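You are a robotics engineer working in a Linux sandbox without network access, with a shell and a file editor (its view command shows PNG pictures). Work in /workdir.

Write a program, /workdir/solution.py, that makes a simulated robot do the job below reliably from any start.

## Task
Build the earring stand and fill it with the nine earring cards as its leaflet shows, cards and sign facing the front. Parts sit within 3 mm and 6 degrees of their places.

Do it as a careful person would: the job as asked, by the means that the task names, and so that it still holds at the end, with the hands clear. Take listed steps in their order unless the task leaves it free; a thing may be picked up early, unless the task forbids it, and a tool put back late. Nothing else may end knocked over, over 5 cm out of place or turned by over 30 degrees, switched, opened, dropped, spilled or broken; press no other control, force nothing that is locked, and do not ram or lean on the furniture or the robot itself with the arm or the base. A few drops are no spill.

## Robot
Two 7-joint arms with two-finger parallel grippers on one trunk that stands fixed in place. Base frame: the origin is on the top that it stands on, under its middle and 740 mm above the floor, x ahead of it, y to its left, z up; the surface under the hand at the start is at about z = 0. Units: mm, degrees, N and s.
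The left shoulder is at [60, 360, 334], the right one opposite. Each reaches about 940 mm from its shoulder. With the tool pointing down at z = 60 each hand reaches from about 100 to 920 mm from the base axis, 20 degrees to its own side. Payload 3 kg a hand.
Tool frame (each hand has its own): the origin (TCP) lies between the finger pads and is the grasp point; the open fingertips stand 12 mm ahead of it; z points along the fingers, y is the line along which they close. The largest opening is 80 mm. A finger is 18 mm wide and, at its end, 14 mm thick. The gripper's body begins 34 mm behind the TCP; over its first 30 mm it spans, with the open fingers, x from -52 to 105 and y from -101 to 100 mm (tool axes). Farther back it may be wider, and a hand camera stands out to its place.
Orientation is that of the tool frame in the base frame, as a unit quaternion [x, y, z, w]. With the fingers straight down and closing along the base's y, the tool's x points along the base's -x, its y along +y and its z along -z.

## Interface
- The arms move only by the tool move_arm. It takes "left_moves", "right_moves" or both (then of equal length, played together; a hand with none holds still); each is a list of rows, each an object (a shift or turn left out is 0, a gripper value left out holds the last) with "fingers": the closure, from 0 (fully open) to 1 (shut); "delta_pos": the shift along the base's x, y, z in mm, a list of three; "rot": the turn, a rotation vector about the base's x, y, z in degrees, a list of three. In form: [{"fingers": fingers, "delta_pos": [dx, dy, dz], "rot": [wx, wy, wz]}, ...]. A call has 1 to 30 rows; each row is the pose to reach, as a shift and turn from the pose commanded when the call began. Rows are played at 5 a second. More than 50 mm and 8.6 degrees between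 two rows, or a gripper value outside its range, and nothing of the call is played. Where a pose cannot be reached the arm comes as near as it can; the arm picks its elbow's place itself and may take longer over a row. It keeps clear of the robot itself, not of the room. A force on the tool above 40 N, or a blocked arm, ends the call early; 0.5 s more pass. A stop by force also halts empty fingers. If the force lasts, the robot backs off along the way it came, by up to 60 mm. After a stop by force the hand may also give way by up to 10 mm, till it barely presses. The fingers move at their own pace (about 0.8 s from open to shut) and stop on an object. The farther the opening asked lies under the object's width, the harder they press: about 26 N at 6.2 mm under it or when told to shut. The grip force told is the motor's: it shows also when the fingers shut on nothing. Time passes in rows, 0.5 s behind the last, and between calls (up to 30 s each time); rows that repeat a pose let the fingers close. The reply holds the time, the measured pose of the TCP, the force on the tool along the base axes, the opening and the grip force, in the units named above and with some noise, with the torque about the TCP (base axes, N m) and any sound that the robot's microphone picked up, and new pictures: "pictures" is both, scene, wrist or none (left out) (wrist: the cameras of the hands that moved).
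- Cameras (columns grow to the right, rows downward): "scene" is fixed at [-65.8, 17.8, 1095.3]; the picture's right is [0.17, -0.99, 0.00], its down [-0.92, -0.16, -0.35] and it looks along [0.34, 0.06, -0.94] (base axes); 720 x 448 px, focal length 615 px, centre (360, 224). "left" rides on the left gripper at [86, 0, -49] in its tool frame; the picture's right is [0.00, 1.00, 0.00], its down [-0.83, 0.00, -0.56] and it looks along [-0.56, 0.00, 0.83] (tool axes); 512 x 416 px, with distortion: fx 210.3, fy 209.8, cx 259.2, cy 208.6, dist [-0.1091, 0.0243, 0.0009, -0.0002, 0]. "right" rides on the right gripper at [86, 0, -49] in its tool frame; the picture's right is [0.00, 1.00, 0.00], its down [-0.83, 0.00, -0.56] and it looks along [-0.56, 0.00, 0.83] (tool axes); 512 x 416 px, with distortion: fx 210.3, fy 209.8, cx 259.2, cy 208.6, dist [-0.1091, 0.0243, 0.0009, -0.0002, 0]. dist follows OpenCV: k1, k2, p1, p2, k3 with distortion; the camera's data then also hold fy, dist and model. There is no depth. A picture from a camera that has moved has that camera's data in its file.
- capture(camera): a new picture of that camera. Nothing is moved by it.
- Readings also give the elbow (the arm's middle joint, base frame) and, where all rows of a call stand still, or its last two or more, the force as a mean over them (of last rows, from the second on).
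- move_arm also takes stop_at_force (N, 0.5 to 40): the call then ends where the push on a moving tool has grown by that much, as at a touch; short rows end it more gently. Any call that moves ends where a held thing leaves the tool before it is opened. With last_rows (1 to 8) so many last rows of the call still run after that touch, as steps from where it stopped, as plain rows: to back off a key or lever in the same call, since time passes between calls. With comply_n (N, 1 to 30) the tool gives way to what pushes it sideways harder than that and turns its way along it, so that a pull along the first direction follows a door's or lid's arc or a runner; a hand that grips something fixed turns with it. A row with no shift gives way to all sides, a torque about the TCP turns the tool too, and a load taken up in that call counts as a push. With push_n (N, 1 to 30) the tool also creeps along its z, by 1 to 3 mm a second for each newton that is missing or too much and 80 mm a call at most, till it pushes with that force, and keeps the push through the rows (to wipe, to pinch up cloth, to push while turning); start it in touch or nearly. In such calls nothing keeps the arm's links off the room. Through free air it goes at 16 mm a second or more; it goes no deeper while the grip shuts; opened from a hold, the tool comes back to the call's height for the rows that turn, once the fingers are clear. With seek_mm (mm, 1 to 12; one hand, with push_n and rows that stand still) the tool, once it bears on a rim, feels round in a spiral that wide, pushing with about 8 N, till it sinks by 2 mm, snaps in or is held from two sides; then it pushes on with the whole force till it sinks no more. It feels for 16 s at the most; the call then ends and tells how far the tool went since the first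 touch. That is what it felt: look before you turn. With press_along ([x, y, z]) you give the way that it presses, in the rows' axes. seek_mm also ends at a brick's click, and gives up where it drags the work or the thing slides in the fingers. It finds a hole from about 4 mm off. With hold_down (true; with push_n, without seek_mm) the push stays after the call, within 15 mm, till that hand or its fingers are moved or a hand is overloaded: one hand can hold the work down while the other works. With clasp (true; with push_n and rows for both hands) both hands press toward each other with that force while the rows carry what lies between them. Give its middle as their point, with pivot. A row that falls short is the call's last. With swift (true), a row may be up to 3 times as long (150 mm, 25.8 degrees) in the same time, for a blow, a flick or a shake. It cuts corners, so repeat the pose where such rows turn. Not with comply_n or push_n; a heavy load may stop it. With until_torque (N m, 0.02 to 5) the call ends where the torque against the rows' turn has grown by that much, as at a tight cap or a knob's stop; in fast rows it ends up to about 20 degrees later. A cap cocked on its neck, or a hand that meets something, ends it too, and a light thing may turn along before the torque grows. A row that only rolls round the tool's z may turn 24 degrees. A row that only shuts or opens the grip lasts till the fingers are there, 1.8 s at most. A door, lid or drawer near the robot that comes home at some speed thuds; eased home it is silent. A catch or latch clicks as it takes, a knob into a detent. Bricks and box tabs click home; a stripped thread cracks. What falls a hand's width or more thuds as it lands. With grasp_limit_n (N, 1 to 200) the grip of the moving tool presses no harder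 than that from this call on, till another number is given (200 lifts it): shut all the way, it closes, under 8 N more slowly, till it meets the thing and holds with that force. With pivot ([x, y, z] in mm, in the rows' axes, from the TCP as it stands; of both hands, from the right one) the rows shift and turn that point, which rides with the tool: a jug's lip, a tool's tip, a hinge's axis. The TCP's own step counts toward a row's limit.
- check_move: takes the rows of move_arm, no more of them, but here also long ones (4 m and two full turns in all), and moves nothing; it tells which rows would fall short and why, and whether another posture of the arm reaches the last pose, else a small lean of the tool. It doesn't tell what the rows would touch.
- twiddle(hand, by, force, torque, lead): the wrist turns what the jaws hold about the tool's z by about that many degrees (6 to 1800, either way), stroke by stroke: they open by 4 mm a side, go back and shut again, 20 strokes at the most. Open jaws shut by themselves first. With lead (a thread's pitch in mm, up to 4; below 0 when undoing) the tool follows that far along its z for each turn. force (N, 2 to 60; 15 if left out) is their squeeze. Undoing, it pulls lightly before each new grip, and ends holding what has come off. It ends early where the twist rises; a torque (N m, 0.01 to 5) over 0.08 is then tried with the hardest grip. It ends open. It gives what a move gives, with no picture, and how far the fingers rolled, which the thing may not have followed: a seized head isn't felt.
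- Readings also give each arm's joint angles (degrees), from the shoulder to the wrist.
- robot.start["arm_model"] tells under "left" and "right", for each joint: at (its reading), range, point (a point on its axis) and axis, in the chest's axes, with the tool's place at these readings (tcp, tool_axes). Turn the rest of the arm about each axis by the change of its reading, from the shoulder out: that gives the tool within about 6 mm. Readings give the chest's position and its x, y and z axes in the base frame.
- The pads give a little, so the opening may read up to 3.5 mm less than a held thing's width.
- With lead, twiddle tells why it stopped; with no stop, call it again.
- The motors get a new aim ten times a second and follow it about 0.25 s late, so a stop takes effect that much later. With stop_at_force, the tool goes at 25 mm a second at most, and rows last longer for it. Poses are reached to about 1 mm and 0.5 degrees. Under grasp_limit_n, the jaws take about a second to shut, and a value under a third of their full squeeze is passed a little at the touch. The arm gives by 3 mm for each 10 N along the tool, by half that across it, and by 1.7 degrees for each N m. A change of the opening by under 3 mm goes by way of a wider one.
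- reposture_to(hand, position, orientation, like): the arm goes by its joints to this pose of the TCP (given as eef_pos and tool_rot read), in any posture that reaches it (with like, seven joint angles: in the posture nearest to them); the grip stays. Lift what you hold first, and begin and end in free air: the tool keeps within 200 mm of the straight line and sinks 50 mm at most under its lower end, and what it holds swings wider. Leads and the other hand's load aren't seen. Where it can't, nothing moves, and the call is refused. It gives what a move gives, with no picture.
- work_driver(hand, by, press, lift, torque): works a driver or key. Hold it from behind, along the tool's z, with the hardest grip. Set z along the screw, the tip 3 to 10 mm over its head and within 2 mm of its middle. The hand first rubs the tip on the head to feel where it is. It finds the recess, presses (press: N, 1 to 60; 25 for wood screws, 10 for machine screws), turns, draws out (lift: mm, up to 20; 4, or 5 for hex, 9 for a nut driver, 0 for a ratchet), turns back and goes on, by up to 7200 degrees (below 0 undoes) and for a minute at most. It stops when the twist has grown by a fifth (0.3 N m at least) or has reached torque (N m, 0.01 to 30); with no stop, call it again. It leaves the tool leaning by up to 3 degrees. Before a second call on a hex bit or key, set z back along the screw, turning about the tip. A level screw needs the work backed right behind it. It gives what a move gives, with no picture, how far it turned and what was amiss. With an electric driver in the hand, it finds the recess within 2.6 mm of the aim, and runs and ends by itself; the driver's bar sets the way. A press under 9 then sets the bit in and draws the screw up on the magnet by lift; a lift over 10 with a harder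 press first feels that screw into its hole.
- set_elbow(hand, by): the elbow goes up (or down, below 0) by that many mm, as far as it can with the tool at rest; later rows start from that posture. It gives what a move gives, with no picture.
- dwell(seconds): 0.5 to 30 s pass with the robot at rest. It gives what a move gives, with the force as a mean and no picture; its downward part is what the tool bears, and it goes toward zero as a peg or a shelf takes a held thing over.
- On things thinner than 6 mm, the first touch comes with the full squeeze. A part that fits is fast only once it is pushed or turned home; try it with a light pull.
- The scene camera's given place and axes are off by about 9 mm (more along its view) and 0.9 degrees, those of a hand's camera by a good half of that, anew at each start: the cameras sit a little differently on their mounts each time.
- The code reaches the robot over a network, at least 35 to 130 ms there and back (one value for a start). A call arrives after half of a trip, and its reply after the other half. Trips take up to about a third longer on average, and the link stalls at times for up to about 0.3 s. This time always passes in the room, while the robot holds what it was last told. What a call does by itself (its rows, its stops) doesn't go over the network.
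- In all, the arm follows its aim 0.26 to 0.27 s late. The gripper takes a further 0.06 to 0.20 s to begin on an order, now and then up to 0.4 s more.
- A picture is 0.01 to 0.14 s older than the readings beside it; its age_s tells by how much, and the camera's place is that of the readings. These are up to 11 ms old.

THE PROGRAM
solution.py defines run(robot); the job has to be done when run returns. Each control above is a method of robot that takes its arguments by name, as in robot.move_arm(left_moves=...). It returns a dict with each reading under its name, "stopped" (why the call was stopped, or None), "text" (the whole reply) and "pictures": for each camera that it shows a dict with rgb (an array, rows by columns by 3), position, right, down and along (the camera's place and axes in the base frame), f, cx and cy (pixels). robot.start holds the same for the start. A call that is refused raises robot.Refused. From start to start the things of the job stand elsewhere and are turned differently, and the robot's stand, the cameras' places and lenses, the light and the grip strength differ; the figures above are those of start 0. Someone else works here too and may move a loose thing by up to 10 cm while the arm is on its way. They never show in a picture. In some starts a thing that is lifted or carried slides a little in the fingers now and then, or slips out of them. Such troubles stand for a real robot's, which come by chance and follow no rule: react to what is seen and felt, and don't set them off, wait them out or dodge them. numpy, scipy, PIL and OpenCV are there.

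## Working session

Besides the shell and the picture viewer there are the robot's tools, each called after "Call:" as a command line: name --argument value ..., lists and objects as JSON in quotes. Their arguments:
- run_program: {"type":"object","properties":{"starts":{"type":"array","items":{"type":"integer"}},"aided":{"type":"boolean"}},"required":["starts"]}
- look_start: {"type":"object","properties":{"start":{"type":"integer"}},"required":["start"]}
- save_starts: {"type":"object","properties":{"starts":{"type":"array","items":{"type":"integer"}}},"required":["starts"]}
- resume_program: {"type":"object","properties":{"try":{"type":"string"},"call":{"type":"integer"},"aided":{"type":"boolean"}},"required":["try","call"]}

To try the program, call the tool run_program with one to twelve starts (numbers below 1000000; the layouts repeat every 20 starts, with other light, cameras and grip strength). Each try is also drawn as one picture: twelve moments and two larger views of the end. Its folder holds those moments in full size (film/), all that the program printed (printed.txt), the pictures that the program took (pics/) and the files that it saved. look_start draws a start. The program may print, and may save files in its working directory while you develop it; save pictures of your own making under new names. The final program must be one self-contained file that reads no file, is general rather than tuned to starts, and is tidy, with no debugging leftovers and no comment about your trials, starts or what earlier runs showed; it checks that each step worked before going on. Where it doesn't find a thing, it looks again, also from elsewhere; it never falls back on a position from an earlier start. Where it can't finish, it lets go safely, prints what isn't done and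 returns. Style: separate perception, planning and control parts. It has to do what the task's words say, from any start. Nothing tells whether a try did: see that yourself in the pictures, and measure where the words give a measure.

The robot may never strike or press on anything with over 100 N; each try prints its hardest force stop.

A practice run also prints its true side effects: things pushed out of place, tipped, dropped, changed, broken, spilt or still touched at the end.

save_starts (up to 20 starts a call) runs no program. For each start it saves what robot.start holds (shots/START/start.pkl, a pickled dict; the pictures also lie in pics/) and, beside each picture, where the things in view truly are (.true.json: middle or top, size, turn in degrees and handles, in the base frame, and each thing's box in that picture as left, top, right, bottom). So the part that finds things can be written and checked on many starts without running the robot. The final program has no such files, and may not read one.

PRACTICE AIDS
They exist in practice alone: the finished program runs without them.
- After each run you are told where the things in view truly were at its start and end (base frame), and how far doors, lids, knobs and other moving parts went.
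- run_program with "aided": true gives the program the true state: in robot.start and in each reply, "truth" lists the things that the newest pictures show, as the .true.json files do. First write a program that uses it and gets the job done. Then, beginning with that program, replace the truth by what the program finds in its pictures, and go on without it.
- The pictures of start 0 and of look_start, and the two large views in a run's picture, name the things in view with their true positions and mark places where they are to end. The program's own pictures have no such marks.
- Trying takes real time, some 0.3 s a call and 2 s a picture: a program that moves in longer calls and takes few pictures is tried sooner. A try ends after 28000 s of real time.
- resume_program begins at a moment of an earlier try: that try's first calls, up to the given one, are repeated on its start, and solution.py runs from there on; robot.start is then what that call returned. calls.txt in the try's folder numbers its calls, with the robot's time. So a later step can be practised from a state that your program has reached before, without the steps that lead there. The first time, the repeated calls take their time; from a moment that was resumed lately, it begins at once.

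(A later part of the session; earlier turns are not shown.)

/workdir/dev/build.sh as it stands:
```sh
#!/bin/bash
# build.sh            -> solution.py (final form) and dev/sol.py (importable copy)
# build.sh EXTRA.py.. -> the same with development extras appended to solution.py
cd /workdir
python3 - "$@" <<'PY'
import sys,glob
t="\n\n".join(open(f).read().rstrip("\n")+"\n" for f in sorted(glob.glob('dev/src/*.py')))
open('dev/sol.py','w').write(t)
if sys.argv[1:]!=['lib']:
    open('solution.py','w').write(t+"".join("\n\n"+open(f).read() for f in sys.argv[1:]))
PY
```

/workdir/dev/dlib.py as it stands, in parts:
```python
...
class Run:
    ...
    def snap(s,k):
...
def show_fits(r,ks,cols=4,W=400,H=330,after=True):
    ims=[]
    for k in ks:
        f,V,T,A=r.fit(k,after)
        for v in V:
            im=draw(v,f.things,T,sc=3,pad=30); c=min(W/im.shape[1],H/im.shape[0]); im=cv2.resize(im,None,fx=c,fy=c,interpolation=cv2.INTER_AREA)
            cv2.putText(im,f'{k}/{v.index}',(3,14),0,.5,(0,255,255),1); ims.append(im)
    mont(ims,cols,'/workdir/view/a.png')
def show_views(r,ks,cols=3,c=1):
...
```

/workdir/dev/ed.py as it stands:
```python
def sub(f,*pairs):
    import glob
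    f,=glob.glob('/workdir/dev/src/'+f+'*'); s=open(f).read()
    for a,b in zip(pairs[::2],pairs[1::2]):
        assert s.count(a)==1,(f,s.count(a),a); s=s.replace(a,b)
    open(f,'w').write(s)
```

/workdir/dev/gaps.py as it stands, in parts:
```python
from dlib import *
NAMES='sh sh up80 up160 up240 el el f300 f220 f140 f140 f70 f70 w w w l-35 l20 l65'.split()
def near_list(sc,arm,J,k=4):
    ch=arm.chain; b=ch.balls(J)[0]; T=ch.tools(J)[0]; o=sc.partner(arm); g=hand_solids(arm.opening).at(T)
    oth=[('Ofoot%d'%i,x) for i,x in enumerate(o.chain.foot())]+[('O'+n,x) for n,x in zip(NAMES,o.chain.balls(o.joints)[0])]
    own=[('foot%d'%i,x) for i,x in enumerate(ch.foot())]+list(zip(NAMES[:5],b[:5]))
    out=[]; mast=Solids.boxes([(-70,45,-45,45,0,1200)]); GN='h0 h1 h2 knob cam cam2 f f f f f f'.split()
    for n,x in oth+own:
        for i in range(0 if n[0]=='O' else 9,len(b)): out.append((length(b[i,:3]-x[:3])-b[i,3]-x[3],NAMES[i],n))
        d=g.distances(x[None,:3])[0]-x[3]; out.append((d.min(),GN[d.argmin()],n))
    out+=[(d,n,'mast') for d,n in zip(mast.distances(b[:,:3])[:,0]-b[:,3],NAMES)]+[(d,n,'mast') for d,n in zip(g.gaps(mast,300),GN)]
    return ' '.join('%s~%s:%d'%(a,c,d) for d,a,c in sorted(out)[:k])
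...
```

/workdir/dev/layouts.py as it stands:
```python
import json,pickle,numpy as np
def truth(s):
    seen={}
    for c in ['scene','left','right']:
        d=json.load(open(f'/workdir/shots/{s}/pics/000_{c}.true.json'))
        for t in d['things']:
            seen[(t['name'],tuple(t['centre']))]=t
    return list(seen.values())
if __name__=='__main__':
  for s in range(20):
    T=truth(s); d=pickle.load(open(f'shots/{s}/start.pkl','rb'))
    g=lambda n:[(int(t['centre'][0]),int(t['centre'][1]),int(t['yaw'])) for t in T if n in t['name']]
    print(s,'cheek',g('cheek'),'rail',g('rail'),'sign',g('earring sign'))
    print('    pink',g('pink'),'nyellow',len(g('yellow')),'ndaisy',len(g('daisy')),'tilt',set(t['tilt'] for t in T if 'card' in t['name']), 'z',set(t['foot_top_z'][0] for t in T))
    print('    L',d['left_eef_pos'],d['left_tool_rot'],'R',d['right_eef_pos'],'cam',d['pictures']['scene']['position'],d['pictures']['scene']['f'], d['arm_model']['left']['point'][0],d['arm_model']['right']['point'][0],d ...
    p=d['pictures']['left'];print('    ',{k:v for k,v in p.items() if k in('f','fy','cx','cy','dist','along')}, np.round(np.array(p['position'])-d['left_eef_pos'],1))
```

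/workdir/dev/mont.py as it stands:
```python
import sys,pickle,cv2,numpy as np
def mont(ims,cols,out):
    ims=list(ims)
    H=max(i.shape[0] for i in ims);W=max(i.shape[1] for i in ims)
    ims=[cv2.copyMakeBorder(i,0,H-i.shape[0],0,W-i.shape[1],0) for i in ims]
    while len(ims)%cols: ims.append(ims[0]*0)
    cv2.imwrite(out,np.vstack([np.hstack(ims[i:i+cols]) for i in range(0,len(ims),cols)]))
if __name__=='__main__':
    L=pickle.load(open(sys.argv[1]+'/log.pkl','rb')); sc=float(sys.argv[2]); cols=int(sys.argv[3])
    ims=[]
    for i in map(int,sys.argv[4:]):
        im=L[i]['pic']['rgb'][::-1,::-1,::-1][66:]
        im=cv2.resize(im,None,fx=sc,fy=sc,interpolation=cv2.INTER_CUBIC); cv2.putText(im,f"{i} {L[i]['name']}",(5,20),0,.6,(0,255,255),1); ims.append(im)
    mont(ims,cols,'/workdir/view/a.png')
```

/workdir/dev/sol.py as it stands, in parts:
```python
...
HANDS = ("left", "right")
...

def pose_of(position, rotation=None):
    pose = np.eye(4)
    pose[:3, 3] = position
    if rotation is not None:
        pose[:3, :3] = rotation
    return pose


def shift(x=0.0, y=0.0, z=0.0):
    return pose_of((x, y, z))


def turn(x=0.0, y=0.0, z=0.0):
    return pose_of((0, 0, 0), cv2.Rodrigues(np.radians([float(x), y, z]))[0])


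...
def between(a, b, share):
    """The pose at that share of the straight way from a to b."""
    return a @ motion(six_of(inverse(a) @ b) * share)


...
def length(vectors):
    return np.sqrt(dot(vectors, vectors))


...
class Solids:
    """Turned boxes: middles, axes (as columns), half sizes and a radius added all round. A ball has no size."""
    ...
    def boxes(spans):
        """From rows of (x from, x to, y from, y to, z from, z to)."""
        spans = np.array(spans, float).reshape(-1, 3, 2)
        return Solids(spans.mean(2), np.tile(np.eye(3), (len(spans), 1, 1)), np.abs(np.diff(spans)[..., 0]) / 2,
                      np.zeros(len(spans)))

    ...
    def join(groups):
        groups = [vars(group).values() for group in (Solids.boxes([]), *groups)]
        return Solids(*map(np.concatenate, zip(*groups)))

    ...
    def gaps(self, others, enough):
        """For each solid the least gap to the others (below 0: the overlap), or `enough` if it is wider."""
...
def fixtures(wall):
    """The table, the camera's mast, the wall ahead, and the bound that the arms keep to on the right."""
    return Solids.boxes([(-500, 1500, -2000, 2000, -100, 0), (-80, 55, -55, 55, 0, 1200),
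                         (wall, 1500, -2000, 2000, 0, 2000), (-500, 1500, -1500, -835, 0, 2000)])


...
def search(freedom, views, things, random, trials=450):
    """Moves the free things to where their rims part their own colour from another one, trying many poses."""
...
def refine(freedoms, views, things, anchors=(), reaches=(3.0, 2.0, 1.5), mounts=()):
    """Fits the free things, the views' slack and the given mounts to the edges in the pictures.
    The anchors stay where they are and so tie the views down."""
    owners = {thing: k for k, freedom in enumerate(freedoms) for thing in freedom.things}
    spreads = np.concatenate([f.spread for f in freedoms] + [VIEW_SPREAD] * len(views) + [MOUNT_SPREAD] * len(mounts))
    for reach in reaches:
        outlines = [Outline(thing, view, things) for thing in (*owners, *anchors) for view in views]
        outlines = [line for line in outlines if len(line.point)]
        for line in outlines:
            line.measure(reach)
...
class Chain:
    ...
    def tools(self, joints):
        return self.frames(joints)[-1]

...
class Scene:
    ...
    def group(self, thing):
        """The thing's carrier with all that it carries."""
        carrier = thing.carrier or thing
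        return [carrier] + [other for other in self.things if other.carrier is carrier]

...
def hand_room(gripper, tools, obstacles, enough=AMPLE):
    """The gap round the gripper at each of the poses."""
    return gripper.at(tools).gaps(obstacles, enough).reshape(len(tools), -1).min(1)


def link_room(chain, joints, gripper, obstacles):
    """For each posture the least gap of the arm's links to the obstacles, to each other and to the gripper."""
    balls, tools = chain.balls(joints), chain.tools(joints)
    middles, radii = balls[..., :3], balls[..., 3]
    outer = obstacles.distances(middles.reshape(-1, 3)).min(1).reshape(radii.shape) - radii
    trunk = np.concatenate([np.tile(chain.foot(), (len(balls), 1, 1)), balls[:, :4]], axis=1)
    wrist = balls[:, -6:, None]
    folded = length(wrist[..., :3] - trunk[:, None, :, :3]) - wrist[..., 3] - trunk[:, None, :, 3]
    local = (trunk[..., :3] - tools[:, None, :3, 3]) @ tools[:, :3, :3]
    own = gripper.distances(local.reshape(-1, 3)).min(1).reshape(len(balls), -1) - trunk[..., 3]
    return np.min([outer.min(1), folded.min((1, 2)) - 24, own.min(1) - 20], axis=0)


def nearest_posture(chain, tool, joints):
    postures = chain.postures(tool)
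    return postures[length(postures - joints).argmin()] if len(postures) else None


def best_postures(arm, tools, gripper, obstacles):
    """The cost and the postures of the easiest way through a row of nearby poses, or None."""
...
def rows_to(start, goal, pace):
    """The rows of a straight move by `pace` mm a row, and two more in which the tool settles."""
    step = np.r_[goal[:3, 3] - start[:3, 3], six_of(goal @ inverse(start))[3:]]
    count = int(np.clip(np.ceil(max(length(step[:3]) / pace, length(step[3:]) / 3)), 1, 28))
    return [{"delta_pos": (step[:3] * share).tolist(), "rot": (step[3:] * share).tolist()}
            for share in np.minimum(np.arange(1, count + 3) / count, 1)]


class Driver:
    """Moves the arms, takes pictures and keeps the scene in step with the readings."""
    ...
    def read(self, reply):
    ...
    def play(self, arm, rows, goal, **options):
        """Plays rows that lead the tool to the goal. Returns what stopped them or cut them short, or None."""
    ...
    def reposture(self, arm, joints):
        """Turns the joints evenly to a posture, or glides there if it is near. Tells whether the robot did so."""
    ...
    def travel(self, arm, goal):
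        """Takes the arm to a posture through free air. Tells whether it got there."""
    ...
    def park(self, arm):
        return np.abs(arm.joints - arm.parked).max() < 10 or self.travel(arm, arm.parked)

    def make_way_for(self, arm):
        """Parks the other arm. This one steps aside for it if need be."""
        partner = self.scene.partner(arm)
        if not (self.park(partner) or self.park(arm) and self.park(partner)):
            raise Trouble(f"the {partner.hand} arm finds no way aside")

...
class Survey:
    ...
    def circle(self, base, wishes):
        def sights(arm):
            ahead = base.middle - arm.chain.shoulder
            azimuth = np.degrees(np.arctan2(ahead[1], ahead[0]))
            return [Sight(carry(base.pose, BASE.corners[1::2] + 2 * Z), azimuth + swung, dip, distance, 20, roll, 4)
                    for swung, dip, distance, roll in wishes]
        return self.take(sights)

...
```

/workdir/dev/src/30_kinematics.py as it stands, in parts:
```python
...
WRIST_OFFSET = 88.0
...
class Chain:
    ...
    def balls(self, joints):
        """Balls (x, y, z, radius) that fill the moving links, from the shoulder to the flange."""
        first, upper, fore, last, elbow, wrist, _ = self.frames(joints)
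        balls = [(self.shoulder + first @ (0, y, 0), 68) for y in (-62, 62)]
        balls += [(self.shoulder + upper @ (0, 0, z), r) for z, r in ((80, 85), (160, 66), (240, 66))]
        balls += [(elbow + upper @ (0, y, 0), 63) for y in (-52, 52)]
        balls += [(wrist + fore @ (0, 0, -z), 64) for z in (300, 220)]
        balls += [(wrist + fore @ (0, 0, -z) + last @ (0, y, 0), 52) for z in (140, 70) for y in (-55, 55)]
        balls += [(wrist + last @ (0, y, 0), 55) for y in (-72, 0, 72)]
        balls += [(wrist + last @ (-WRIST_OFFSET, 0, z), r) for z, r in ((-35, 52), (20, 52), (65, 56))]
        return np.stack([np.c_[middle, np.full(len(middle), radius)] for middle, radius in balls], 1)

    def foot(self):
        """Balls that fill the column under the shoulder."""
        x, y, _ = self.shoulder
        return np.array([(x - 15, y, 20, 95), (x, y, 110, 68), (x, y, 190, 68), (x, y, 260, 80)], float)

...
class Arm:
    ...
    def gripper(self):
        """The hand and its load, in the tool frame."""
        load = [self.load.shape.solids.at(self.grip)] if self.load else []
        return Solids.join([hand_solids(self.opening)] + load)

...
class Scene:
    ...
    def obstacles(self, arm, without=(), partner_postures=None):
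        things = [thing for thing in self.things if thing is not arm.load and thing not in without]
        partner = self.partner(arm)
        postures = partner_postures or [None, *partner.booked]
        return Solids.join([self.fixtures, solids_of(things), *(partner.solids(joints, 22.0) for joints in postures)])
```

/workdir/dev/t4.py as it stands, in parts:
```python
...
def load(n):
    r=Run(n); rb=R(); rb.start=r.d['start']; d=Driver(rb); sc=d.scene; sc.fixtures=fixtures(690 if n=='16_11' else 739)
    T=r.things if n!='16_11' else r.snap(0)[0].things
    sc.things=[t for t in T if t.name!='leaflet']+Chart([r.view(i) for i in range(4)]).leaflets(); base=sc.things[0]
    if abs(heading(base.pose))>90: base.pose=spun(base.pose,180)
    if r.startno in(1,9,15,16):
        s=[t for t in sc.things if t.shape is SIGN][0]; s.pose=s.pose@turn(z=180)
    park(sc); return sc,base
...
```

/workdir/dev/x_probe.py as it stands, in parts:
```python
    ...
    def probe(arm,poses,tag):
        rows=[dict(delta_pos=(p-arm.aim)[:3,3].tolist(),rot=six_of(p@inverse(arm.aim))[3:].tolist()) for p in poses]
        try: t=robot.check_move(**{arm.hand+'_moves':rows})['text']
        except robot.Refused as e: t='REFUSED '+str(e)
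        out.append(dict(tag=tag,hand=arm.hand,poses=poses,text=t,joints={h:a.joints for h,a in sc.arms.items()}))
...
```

```bash
cd /workdir; dev/py - <<'E'
from dlib import *
from gaps import near_list
import re
O=pickle.load(open('runs/022_start0/probe.pkl','rb')); print(O[0]['text'][:700])
sc,_,_=Run('17_3').snap(0)
for o in O:
    m=re.search(r'row (\d+): ([^;)]*)',o['text']); a=sc.arms[o['hand']]
    for h in HANDS: sc.arms[h].joints=o['joints'][h]
    if not m: print(o['tag'],'ok',o['text'][:30]); continue
    k=int(m.group(1))-1; j=a.joints
    for p in [between(a.chain.tools(j)[0],o['poses'][0],s) for s in np.linspace(0,1,10)]+o['poses'][:k+1]:
        n=nearest_posture(a.chain,p,j); j=j if n is None else n
    if o['tag'][0]=='A' or o['tag'][4]==70: print(*o['tag'],k,'r%d'%length(o['poses'][k][:2,3]-(60,360)),m.group(2)[-12:],near_list(sc,a,j,2), j.astype(int) if o['tag'][0]=='C' else '')
E
```

```text
right hand would fall short: row 17, 18, 19, 20, 21, 22, 23, 24, 25, 26, 27, 28, 29, 30 (row 17: the arm would meet the other arm; short by 7.0 mm and 0.0 degrees; no clear posture reaches the last pose from here)
A 90 0 20 16 r200 he other arm el~mast:-45 w~Ofoot3:-17 
A 90 0 50 16 r200 he other arm el~mast:-48 f70~Osh:-30 
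A 90 0 70 15 r204 robot's body el~mast:-46 w~Osh:-36 
A 90 0 100 11 r220 he other arm w~Osh:-37 el~mast:-36 
A 90 0 130 10 r224 he other arm w~Osh:-35 el~mast:-25 
A 90 0 170 10 r224 he other arm w~Osh:-25 el~mast:-24 
A 90 0 220 18 r192 he other arm el~mast:-37 w~Osh:-15 
A 90 -30 20 15 r204 robot's body el~mast:-6 h1~Ofoot0:28 
A 90 -30 50 15 r204 robot's body el~mast:0 w~Osh:26 
A 90 -30 70 15 r204 he other arm el~mast:3 w~Osh:17 
A 90 -30 100 16 r200 he other arm w~Osh:4 el~mast:10 
A 90 -30 130 23 r172 he other arm w~Osh:-17 h2~Ofoot3:-9 
A 90 -30 170 20 r184 he other arm h2~Osh:-22 w~Osh:-1 
A 90 -30 220 9 r228 he other arm h2~Osh:0 h1~Ofoot3:45 
A 90 -60 20 15 r204 robot's body f140~mast:-14 f70~mast:3 
A 90 -60 50 15 r204 robot's body f140~mast:-12 f70~mast:1 
A 90 -60 70 15 r204 robot's body f140~mast:-13 f70~mast:0 
A 90 -60 100 16 r200 robot's body f140~mast:-11 f70~mast:0 
A 90 -60 130 18 r192 he other arm f140~mast:-16 f70~mast:-2 
A 90 -60 170 12 r216 he other arm h2~Osh:-2 w~mast:10 
A 90 -60 220 3 r252 he other arm f140~mast:-12 f70~mast:0 
A -90 0 70 16 r200 robot's body w~Osh:-29 f70~Osh:-10 
A -90 0 110 11 r220 he other arm w~Osh:-24 f70~Osh:12 
A -90 -30 70 16 r200 robot's body el~mast:15 w~Osh:21 
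A -90 -30 110 17 r196 he other arm w~Osh:7 h2~Ofoot3:17 
A -90 -60 70 16 r200 robot's body f140~mast:0 f70~mast:6 
A -90 -60 110 17 r196 he other arm f140~mast:-2 f70~mast:4 
A 60 0 70 16 r200 he other arm el~mast:-49 w~Osh:-39 
A 60 0 110 12 r216 he other arm w~Osh:-44 el~mast:-39 
A 60 -30 70 18 r192 he other arm el~mast:-3 w~Osh:8 
A 60 -30 110 21 r180 he other arm w~Osh:-11 h2~Ofoot3:2 
A 60 -60 70 19 r188 he other arm f140~mast:-20 f70~mast:2 
A 60 -60 110 18 r192 he other arm f140~mast:-10 f70~mast:1 
A 120 0 70 17 r196 he other arm el~mast:-52 w~Osh:-42 
A 120 0 110 11 r220 he other arm w~Osh:-40 el~mast:-36 
A 120 -30 70 19 r188 he other arm el~mast:-5 w~Osh:6 
A 120 -30 110 19 r188 robot's body w~Osh:-5 el~mast:6 
A 120 -60 70 19 r188 he other arm f140~mast:-20 f70~mast:2 
A 120 -60 110 18 r192 he other arm f140~mast:-10 f70~mast:1 
A 150 0 70 17 r196 he other arm el~mast:-52 w~Osh:-42 
A 150 0 110 11 r220 he other arm w~Osh:-40 el~mast:-36 
A 150 -30 70 24 r168 he other arm el~mast:-15 w~Osh:-5 
A 150 -30 110 23 r172 he other arm w~Osh:-16 l-35~Osh:-1 
A 150 -60 70 20 r184 he other arm f140~mast:-17 f70~mast:3 
A 150 -60 110 18 r192 he other arm f140~mast:-10 f70~mast:1 
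A -150 0 70 17 r196 he other arm el~mast:-52 w~Osh:-42 
A -150 0 110 11 r220 he other arm w~Osh:-40 el~mast:-36 
A -150 -30 70 24 r168 he other arm el~mast:-15 w~Osh:-5 
A -150 -30 110 23 r172 he other arm w~Osh:-16 l-35~Osh:-1 
A -150 -60 70 20 r184 he other arm f140~mast:-21 f70~mast:3 
A -150 -60 110 18 r192 he other arm f140~mast:-10 f70~mast:1 
C 25 90 0 70 4 r225 the shoulder f70~sh:-24 w~sh:-13 [-73 -12  73 172  75  38  17]
C 25 90 40 70 8 r208 the shoulder f70~sh:-31 w~sh:-20 [-92 -31  86 172  80  57   7]
C 25 90 80 70 14 r192 the shoulder f70~sh:-30 w~sh:-18 [-103  -35   87  172   76   61   -1]
C 25 -90 0 70 4 r225 the shoulder f70~sh:-24 w~sh:-13 [ -73  -12   73  172   75   38 -163]
C 25 -90 40 70 8 r208 the shoulder f70~sh:-31 w~sh:-20 [ -92  -31   86  172   80   57 -173]
C 25 -90 80 70 14 r192 the shoulder f70~sh:-30 w~sh:-18 [-103  -35   87  172   76   61 -181]
C 45 90 0 70 10 r195 the shoulder f70~sh:-28 w~sh:-17 [-111  -23   93  172   74   68   -1]
C 45 90 40 70 15 r174 the shoulder f70~sh:-21 w~sh:-8 [ 54  12 -87 172  58  58  -1]
C 45 90 80 70 24 r148 the shoulder f70~sh:-11 w~sh:2 [ 39  11 -87 172  45  57  -5]
C 45 -90 0 70 10 r195 the shoulder f70~sh:-28 w~sh:-17 [-111  -23   93  172   74   68 -181]
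C 45 -90 40 70 15 r174 the shoulder f70~sh:-21 w~sh:-8 [  54   12  -87  172   58   58 -181]
C 45 -90 80 70 24 r148 the shoulder f70~sh:-11 w~sh:2 [  39   11  -87  172   45   57 -185]
C 70 90 0 70 12 r185 robot's body h1~foot1:21 h1~foot0:23 [ -8  21 -29 162  56  77  -7]
C 70 90 40 70 18 r160 robot's body h0~foot1:21 h0~foot0:22 [-14  22 -32 160  47  78  -9]
C 70 90 80 70 25 r144 robot's body f~foot0:19 f~foot1:31 [  44  -38 -127  160  -10   66   33]
C 70 -90 0 70 12 r185 robot's body h1~foot1:21 h1~foot0:23 [  -8   21  -29  162   56   77 -187]
C 70 -90 40 70 18 r160 robot's body h0~foot1:21 h0~foot0:22 [ -14   22  -32  160   47   78 -189]
C 70 -90 80 70 25 r144 robot's body f~foot0:19 f~foot1:31 [  44  -38 -127  160  -10   66 -147]
C -25 90 0 70 4 r225 the shoulder f300~mast:-40 f70~sh:-25 [-49 -61 110 172  80  45  65]
C -25 90 40 70 8 r208 the shoulder f70~sh:-31 w~sh:-20 [ -87   31   93  172  -80   57 -187]
C -25 90 80 70 14 r192 the shoulder f70~sh:-27 w~sh:-17 [-22 -71 107 172  78  64  85]
C -25 -90 0 70 4 r225 the shoulder f70~sh:-24 w~sh:-13 [ 73 -12 -73 172 -75  38 -17]
C -25 -90 40 70 8 r208 the shoulder f70~sh:-31 w~sh:-20 [ 92 -31 -86 172 -80  57  -7]
C -25 -90 80 70 14 r192 the shoulder f70~sh:-30 w~sh:-19 [103 -35 -87 172 -77  61   1]
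C -45 90 0 70 10 r195 robot's body f70~sh:-28 w~sh:-17 [ -68   23   86  172  -74   68 -179]
C -45 90 40 70 13 r184 robot's body f70~sh:-14 f300~mast:-7 [-29 -57 113 172  52  51 105]
C -45 90 80 70 23 r152 robot's body f70~sh:-11 w~sh:0 [-14 -53 109 172  49  60 117]
C -45 -90 0 70 10 r195 the shoulder f70~sh:-28 w~sh:-17 [111 -23 -93 172 -74  68   1]
C -45 -90 40 70 13 r184 robot's body f70~sh:-16 w~sh:-3 [-49   3  84 172 -51  51  -5]
C -45 -90 80 70 23 r152 robot's body f70~sh:-9 w~sh:4 [-39   9  87 172 -44  56   3]
C -70 90 0 70 0 r340 robot's body el~mast:-63 el~mast:-45 [-72 -69 120 148  12  46 117]
C -70 90 40 70 0 r342 robot's body el~mast:-63 el~mast:-58 [-68 -70 119 144  13  53 117]
C -70 90 80 70 0 r349 robot's body el~mast:-63 el~mast:-59 [-66 -71 118 139  15  59 117]
C -70 -90 0 70 10 r195 robot's body h1~foot1:30 h1~foot0:31 [  2  22  32 161 -58  79   7]
C -70 -90 40 70 16 r169 robot's body h0~foot1:28 h0~foot0:29 [ 10  23  34 159 -49  80   9]
C -70 -90 80 70 23 r152 robot's body f~foot0:26 f~foot1:37 [ 13  27  41 157 -41  82  13]
```

```bash
cd /workdir; dev/py - <<'E'
s=open('dev/src/30_kinematics.py').read()
a=s.index('        balls = [(self.shoulder + first'); b=s.index('        return np.stack([np.c_[middle')
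s=s[:a]+'''        bridge = last[:, :, 1]
        balls = [(self.shoulder + first @ (0, y, 0), 58) for y in (-76, -25, 25, 76)]
        balls += [(self.shoulder + upper @ (0, 0, 65) + first @ (0, 30, 0), 60)]
        balls += [(self.shoulder + upper @ (0, 0, z), 58) for z in (125, 180, 240)]
        balls += [(elbow + upper @ (-40, 35, -40), 55), (elbow + fore @ (-40, -35, 40), 55)]
        balls += [(elbow + upper @ (0, y, 0), 55) for y in (-58, 0, 58)]
        balls += [(wrist + fore @ (0, 0, -z) + y * bridge, r) for z, y, r in
                  ((305, 0, 58), (230, 0, 58), (180, 45, 42), (130, 78, 32), (75, 90, 34), (0, 82, 52), (0, 15, 54))]
        balls += [(wrist + last @ (-WRIST_OFFSET, 0, z), r) for z, r in ((-35, 49), (15, 49), (70, 52))]
'''+s[b:]
s=s.replace("[(x - 15, y, 20, 95), (x, y, 110, 68), (x, y, 190, 68), (x, y, 260, 80)]","[(x - 20, y, 15, 95), (x, y, 85, 66), (x, y, 130, 62), (x, y, 175, 58), (x, y, 220, 58), (x, y, 270, 70)]")
open('dev/src/30_kinematics.py','w').write(s)
E
dev/build.sh lib; dev/py - <<'E'
from dlib import *
import re
O=pickle.load(open('runs/022_start0/probe.pkl','rb')); print({re.sub(r'[\d.]+','',m) for o in O for m in re.findall(r'\(row.*\)',o['text'])})
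ims=[]
for s in (0,3,7,12):
    class R: start=pickle.load(open(f'shots/{s}/start.pkl','rb'))
    d=Driver(R); p=R.start['pictures']['scene']; im=p['rgb'][...,::-1].copy(); A=np.array([p[k] for k in('right','down','along')])
    for a in d.scene.arms.values():
        for b in np.r_[a.chain.foot(),a.chain.balls(a.joints)[0]]:
            q=A@(b[:3]-p['position']); cv2.circle(im,(int(q[0]/q[2]*p['f']+p['cx']),int(q[1]/q[2]*p['f']+p['cy'])),int(b[3]/q[2]*p['f']),(0,0,255),1)
    ims.append(im)
mont(ims,2,'view/a.png')
E
```

```text
{'(row : the arm would meet the other arm; short by  mm and  degrees; no clear posture reaches the last pose from here)', '(row : joint  at its end ( is at the shoulder); short by  mm and  degrees; no clear posture reaches the last pose from here; it does with the tool turned by [, , -] degrees about the base axes)', '(row : joint  at its end ( is at the shoulder); short by  mm and  degrees; no clear posture reaches the last pose from here)', "(row : the arm would meet the robot's body; short by  mm and  degrees; no clear posture reaches the last pose from here)", '(row : joint  at its end ( is at the shoulder); short by  mm and  degrees; no clear posture reaches the last pose from here; it does with the tool turned by [-, , -] degrees about the base axes)', '(row : joint ,  at its end ( is at the shoulder); short by  mm and  degrees; no clear posture reaches the last pose from here)', "(row : the arm would meet the robot's body; short by  mm and  degrees; no clear posture reaches the last pose from here; it does with the tool turned by [-, , -] degrees about the base axes)", '(row : the arm would meet the other arm; short by  mm and  degrees; no clear posture reaches the last pose from here; it does with the tool turned by [, , ] degrees about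 the base axes)', "(row : the arm would meet the robot's body; short by  mm and  degrees; no clear posture reaches the last pose from here; it does with the tool turned by [, , -] degrees about the base axes)"}
```

View /workdir/view/a.png

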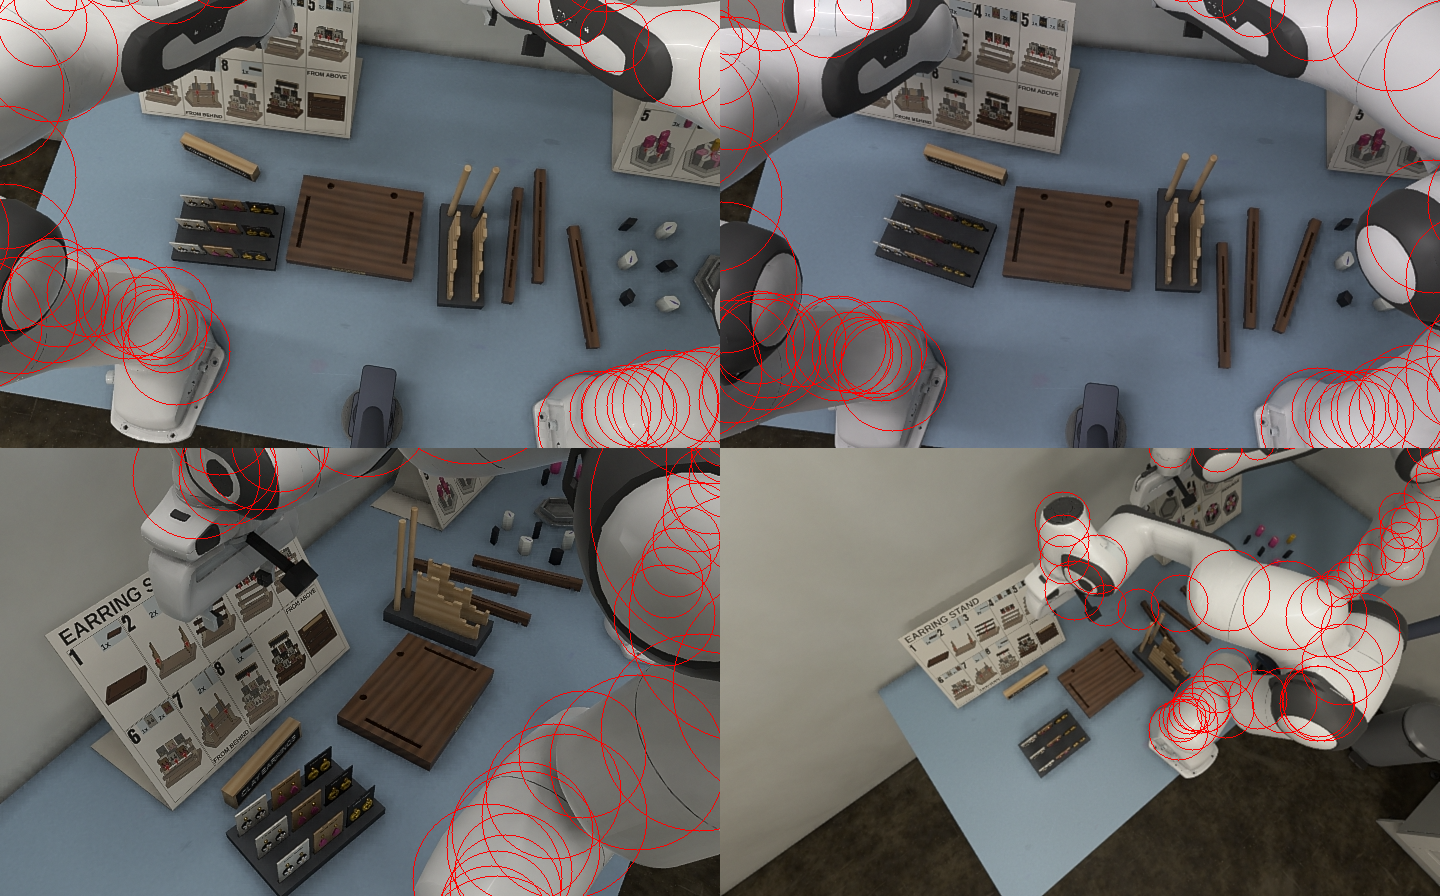

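```bash
cd /workdir; dev/py - <<'E'
s=open('dev/src/30_kinematics.py').read()
a=s.index('        bridge = last'); b=s.index('        return np.stack([np.c_[middle')
s=s[:a]+'''        aside = self.signs[0] * Y
        balls = [(self.shoulder + y * first @ aside + z * upper @ Z, 58) for y, z in
                 ((-76, 0), (-25, 0), (25, 0), (76, 0), (30, 65), (0, 125), (0, 180), (0, 240))]
        balls += [(elbow + upper @ ((-40, 0, -40) + 35 * aside), 55), (elbow + fore @ ((-40, 0, 40) - 35 * aside), 55)]
        balls += [(elbow + y * upper @ aside, 55) for y in (-58, 0, 58)]
        balls += [(wrist + y * last @ aside - z * fore @ Z, r) for y, z, r in
                  ((0, 305, 58), (0, 230, 58), (45, 180, 42), (78, 130, 32), (90, 75, 34), (82, 0, 52), (15, 0, 54))]
        balls += [(wrist + last @ (-WRIST_OFFSET, 0, z), r) for z, r in ((-35, 49), (15, 49), (70, 52))]
'''+s[b:]
open('dev/src/30_kinematics.py','w').write(s)
from ed import sub
sub('31','balls[:, :4]','balls[:, :7]','balls[:, -6:, None]','balls[:, -7:, None]')
s=open('dev/gaps.py').read()
s=s.replace("'sh sh up80 up160 up240 el el f300 f220 f140 f140 f70 f70 w w w l-35 l20 l65'","'sh sh sh sh up65 up125 up180 up240 e3 e4 el el el f305 f230 f180 f130 f75 wm w l-35 l15 l70'").replace('NAMES[:5],b[:5]','NAMES[:7],b[:7]').replace("else 9,","else 16,").replace("    out+=[(d,n,'mast')","    if 0: out+=[(d,n,'mast')")
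open('dev/gaps.py','w').write(s)
E
cat > dev/x_probe.py <<'E'
import re,pickle
def run(robot):
    d=Driver(robot); sc=d.scene; sc.fixtures=Solids.join([fixtures(735),Solids.boxes([(150,900,-1000,-200,0,225),(150,900,-200,280,0,75),(500,900,-1000,380,0,285)])]); L,R=sc.arms['left'],sc.arms['right']; out=[]
    DOWN=turn(y=180)
    def rec(**k): out.append(dict(k,joints={h:a.joints for h,a in sc.arms.items()})); pickle.dump(out,open('probe.pkl','wb'))
    def goto(arm,T):
        f=best_postures(arm,[T],arm.gripper(),sc.obstacles(arm)); return f and hand_room(arm.gripper(),[T],sc.obstacles(arm))[0]>5 and d.travel(arm,f[1][0])
    def push(arm,T,tag):
        if not goto(arm,T): return
        rep=d.read(robot.move_arm(**{arm.hand+'_moves':[dict(delta_pos=[-6*k,0,0]) for k in range(1,27)]})); rec(tag=tag,hand=arm.hand,text=rep['text'])
        arm.aim=arm.tool; d.play(arm,rows_to(arm.aim,T,25),T)
    d.make_way_for(R)
    for q1 in (0,-40):
        d.park(R); d.travel(L,np.array([q1,-45,0,95,0,110,-30.]))
        for tilt,yaw in ((0,90),(25,90),(-20,90),(0,-90)):
            for y in (300,360,430,490):
                for z in ((110,150,220) if q1==0 else (130,)):
                    push(R,shift(360,y,z)@turn(x=tilt)@turn(z=yaw)@DOWN,('P1',q1,tilt,yaw,y,z))
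    d.park(R); d.park(L)
    for yaw in (90,-90):
      for tilt in (0,-25,25):
        for y,z in ((360,110),(430,60),(430,160),(360,230)): push(L,shift(380,y,z)@turn(x=tilt)@turn(z=yaw)@DOWN,('P2',tilt,yaw,y,z))
    # folded postures
    rnd=np.random.default_rng(0); ch=L.chain; d.park(L); n=0; g=L.gripper(); far=Solids.boxes([(5000,5001,0,1,0,1)])
    while n<70:
        j=np.array([-75,rnd.uniform(-40,60),rnd.uniform(-90,90),rnd.uniform(145,172),rnd.uniform(-140,140),rnd.uniform(-30,90),rnd.uniform(-200,110)])
        T=ch.tools(j)[0]; b=ch.balls(j)[0]; room=link_room(ch,j,g,far)[0]+24
        if T[2,3]<130 or (b[:,2]-b[:,3]).min()<60 or T[1,3]<480 or b[:,0].min()<-120 or not(0<room<45 or room>45 and j[5]<-5 and n%3==0): continue
        k=j-(0,0,0,25,0,0,0); k[5]=max(k[5],10)
        if link_room(ch,k,g,far)[0]<30 or not d.travel(L,k): continue
        n+=1
        try: t=d.read(robot.reposture_to(hand='left',position=T[:3,3].tolist(),orientation=Rotation.from_matrix(T[:3,:3]).as_quat().tolist(),like=j.tolist()))['stopped']
        except robot.Refused: t='refused'
        rec(tag=('P3',),hand='left',text=t,like=j); L.aim=L.tool
        if t!='refused' and np.abs(L.joints-j).max()<20: d.reposture(L,k)
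E
dev/build.sh dev/x_probe.py
```

```text
(no output)
```

Call:
run_program --starts '[1]' --aided true

```text
start 1: the program ran to its end; ended at 1191 s after 459 calls; force stops 0; side effects: none; picture: runs/023_start1/film.png
truly, at the start (base frame, mm): stepped cheek middle [324.0, -238.0, 66.0], turned -100.0 degrees; sign post middle [422.0, -255.0, 112.0], turned -100.0 degrees; stepped cheek middle [316.0, -281.0, 66.0], turned -100.0 degrees; sign post middle [415.0, -298.0, 112.0], turned -100.0 degrees; slotted rail middle [381.0, -353.0, 10.0], turned 2.0 degrees; slotted rail middle [375.0, -408.0, 10.0], turned -9.0 degrees; slotted rail middle [319.0, -500.0, 10.0], turned -6.0 degrees; earring sign middle [420.0, 164.0, 18.0], turned 113.0 degrees; pink drop earring card middle [220.0, 181.0, 38.0], turned -92.0 degrees; daisy earring card middle [222.0, 240.0, 38.0], turned -92.0 degrees; pink drop earring card middle [265.0, 179.0, 38.0], turned -92.0 degrees; daisy earring card middle [267.0, 238.0, 38.0], turned -92.0 degrees; yellow hoop earring card middle [218.0, 122.0, 38.0], turned -92.0 degrees; daisy earring card middle [312.0, 237.0, 38.0], turned -92.0 degrees; yellow hoop earring card middle [263.0, 121.0, 38.0], turned -92.0 degrees; pink drop earring card middle [310.0, 178.0, 38.0], turned -92.0 degrees
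truly, at the end (base frame, mm): stepped cheek middle [324.0, -238.0, 66.0], turned -100.0 degrees; sign post middle [422.0, -255.0, 112.0], turned -100.0 degrees; stepped cheek middle [316.0, -281.0, 66.0], turned -100.0 degrees; sign post middle [415.0, -298.0, 112.0], turned -100.0 degrees; slotted rail middle [381.0, -353.0, 10.0], turned 2.0 degrees; slotted rail middle [375.0, -408.0, 10.0], turned -9.0 degrees; slotted rail middle [319.0, -500.0, 10.0], turned -6.0 degrees; earring sign middle [420.0, 164.0, 18.0], turned 113.0 degrees; pink drop earring card middle [220.0, 181.0, 38.0], turned -92.0 degrees; daisy earring card middle [222.0, 240.0, 38.0], turned -92.0 degrees; pink drop earring card middle [265.0, 179.0, 38.0], turned -92.0 degrees; daisy earring card middle [267.0, 238.0, 38.0], turned -92.0 degrees; yellow hoop earring card middle [218.0, 122.0, 38.0], turned -92.0 degrees; daisy earring card middle [312.0, 237.0, 38.0], turned -92.0 degrees; yellow hoop earring card middle [263.0, 121.0, 38.0], turned -92.0 degrees; pink drop earring card middle [310.0, 178.0, 38.0], turned -92.0 degrees
```

```bash
cd /workdir && ls && ls dev dev/src && wc -l dev/src/*.py && cat dev/build.sh
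```

```text
dev
pics
runs
shots
solution.py
start0
view
dev:
build.sh
cal0.py
cal1.py
cal6.pkl
cal_cam.npy
cal_eef.npy
cal_mix.npy
dlib.py
ed.py
ev.py
fr.py
gaps.py
lay.py
layouts.py
mont.py
o2.py
ortho.py
py
sol.py
src
src_old1
t1.py
t2.py
t3.py
t4.py
t5.py
t6.py
t7.py
t8.py
t9.py
x_debug.py
x_job.py
x_one.py
x_probe.py
x_survey.py
x_tmp.py
xlib.py

dev/src:
00_geometry.py
10_shapes.py
20_views.py
21_fit.py
22_find.py
30_kinematics.py
31_routes.py
32_grasps.py
33_places.py
34_transfers.py
40_control.py
50_survey.py
51_build.py
  190 dev/src/00_geometry.py
  169 dev/src/10_shapes.py
   86 dev/src/20_views.py
  216 dev/src/21_fit.py
  164 dev/src/22_find.py
  160 dev/src/30_kinematics.py
  168 dev/src/31_routes.py
  115 dev/src/32_grasps.py
   75 dev/src/33_places.py
  140 dev/src/34_transfers.py
  151 dev/src/40_control.py
  105 dev/src/50_survey.py
  143 dev/src/51_build.py
 1882 total
#!/bin/bash
# build.sh            -> solution.py (final form) and dev/sol.py (importable copy)
# build.sh EXTRA.py.. -> the same with development extras appended to solution.py
cd /workdir
python3 - "$@" <<'PY'
import sys,glob
t="\n\n".join(open(f).read().rstrip("\n")+"\n" for f in sorted(glob.glob('dev/src/*.py')))
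open('dev/sol.py','w').write(t)
if sys.argv[1:]!=['lib']:
    open('solution.py','w').write(t+"".join("\n\n"+open(f).read() for f in sys.argv[1:]))
PY
```

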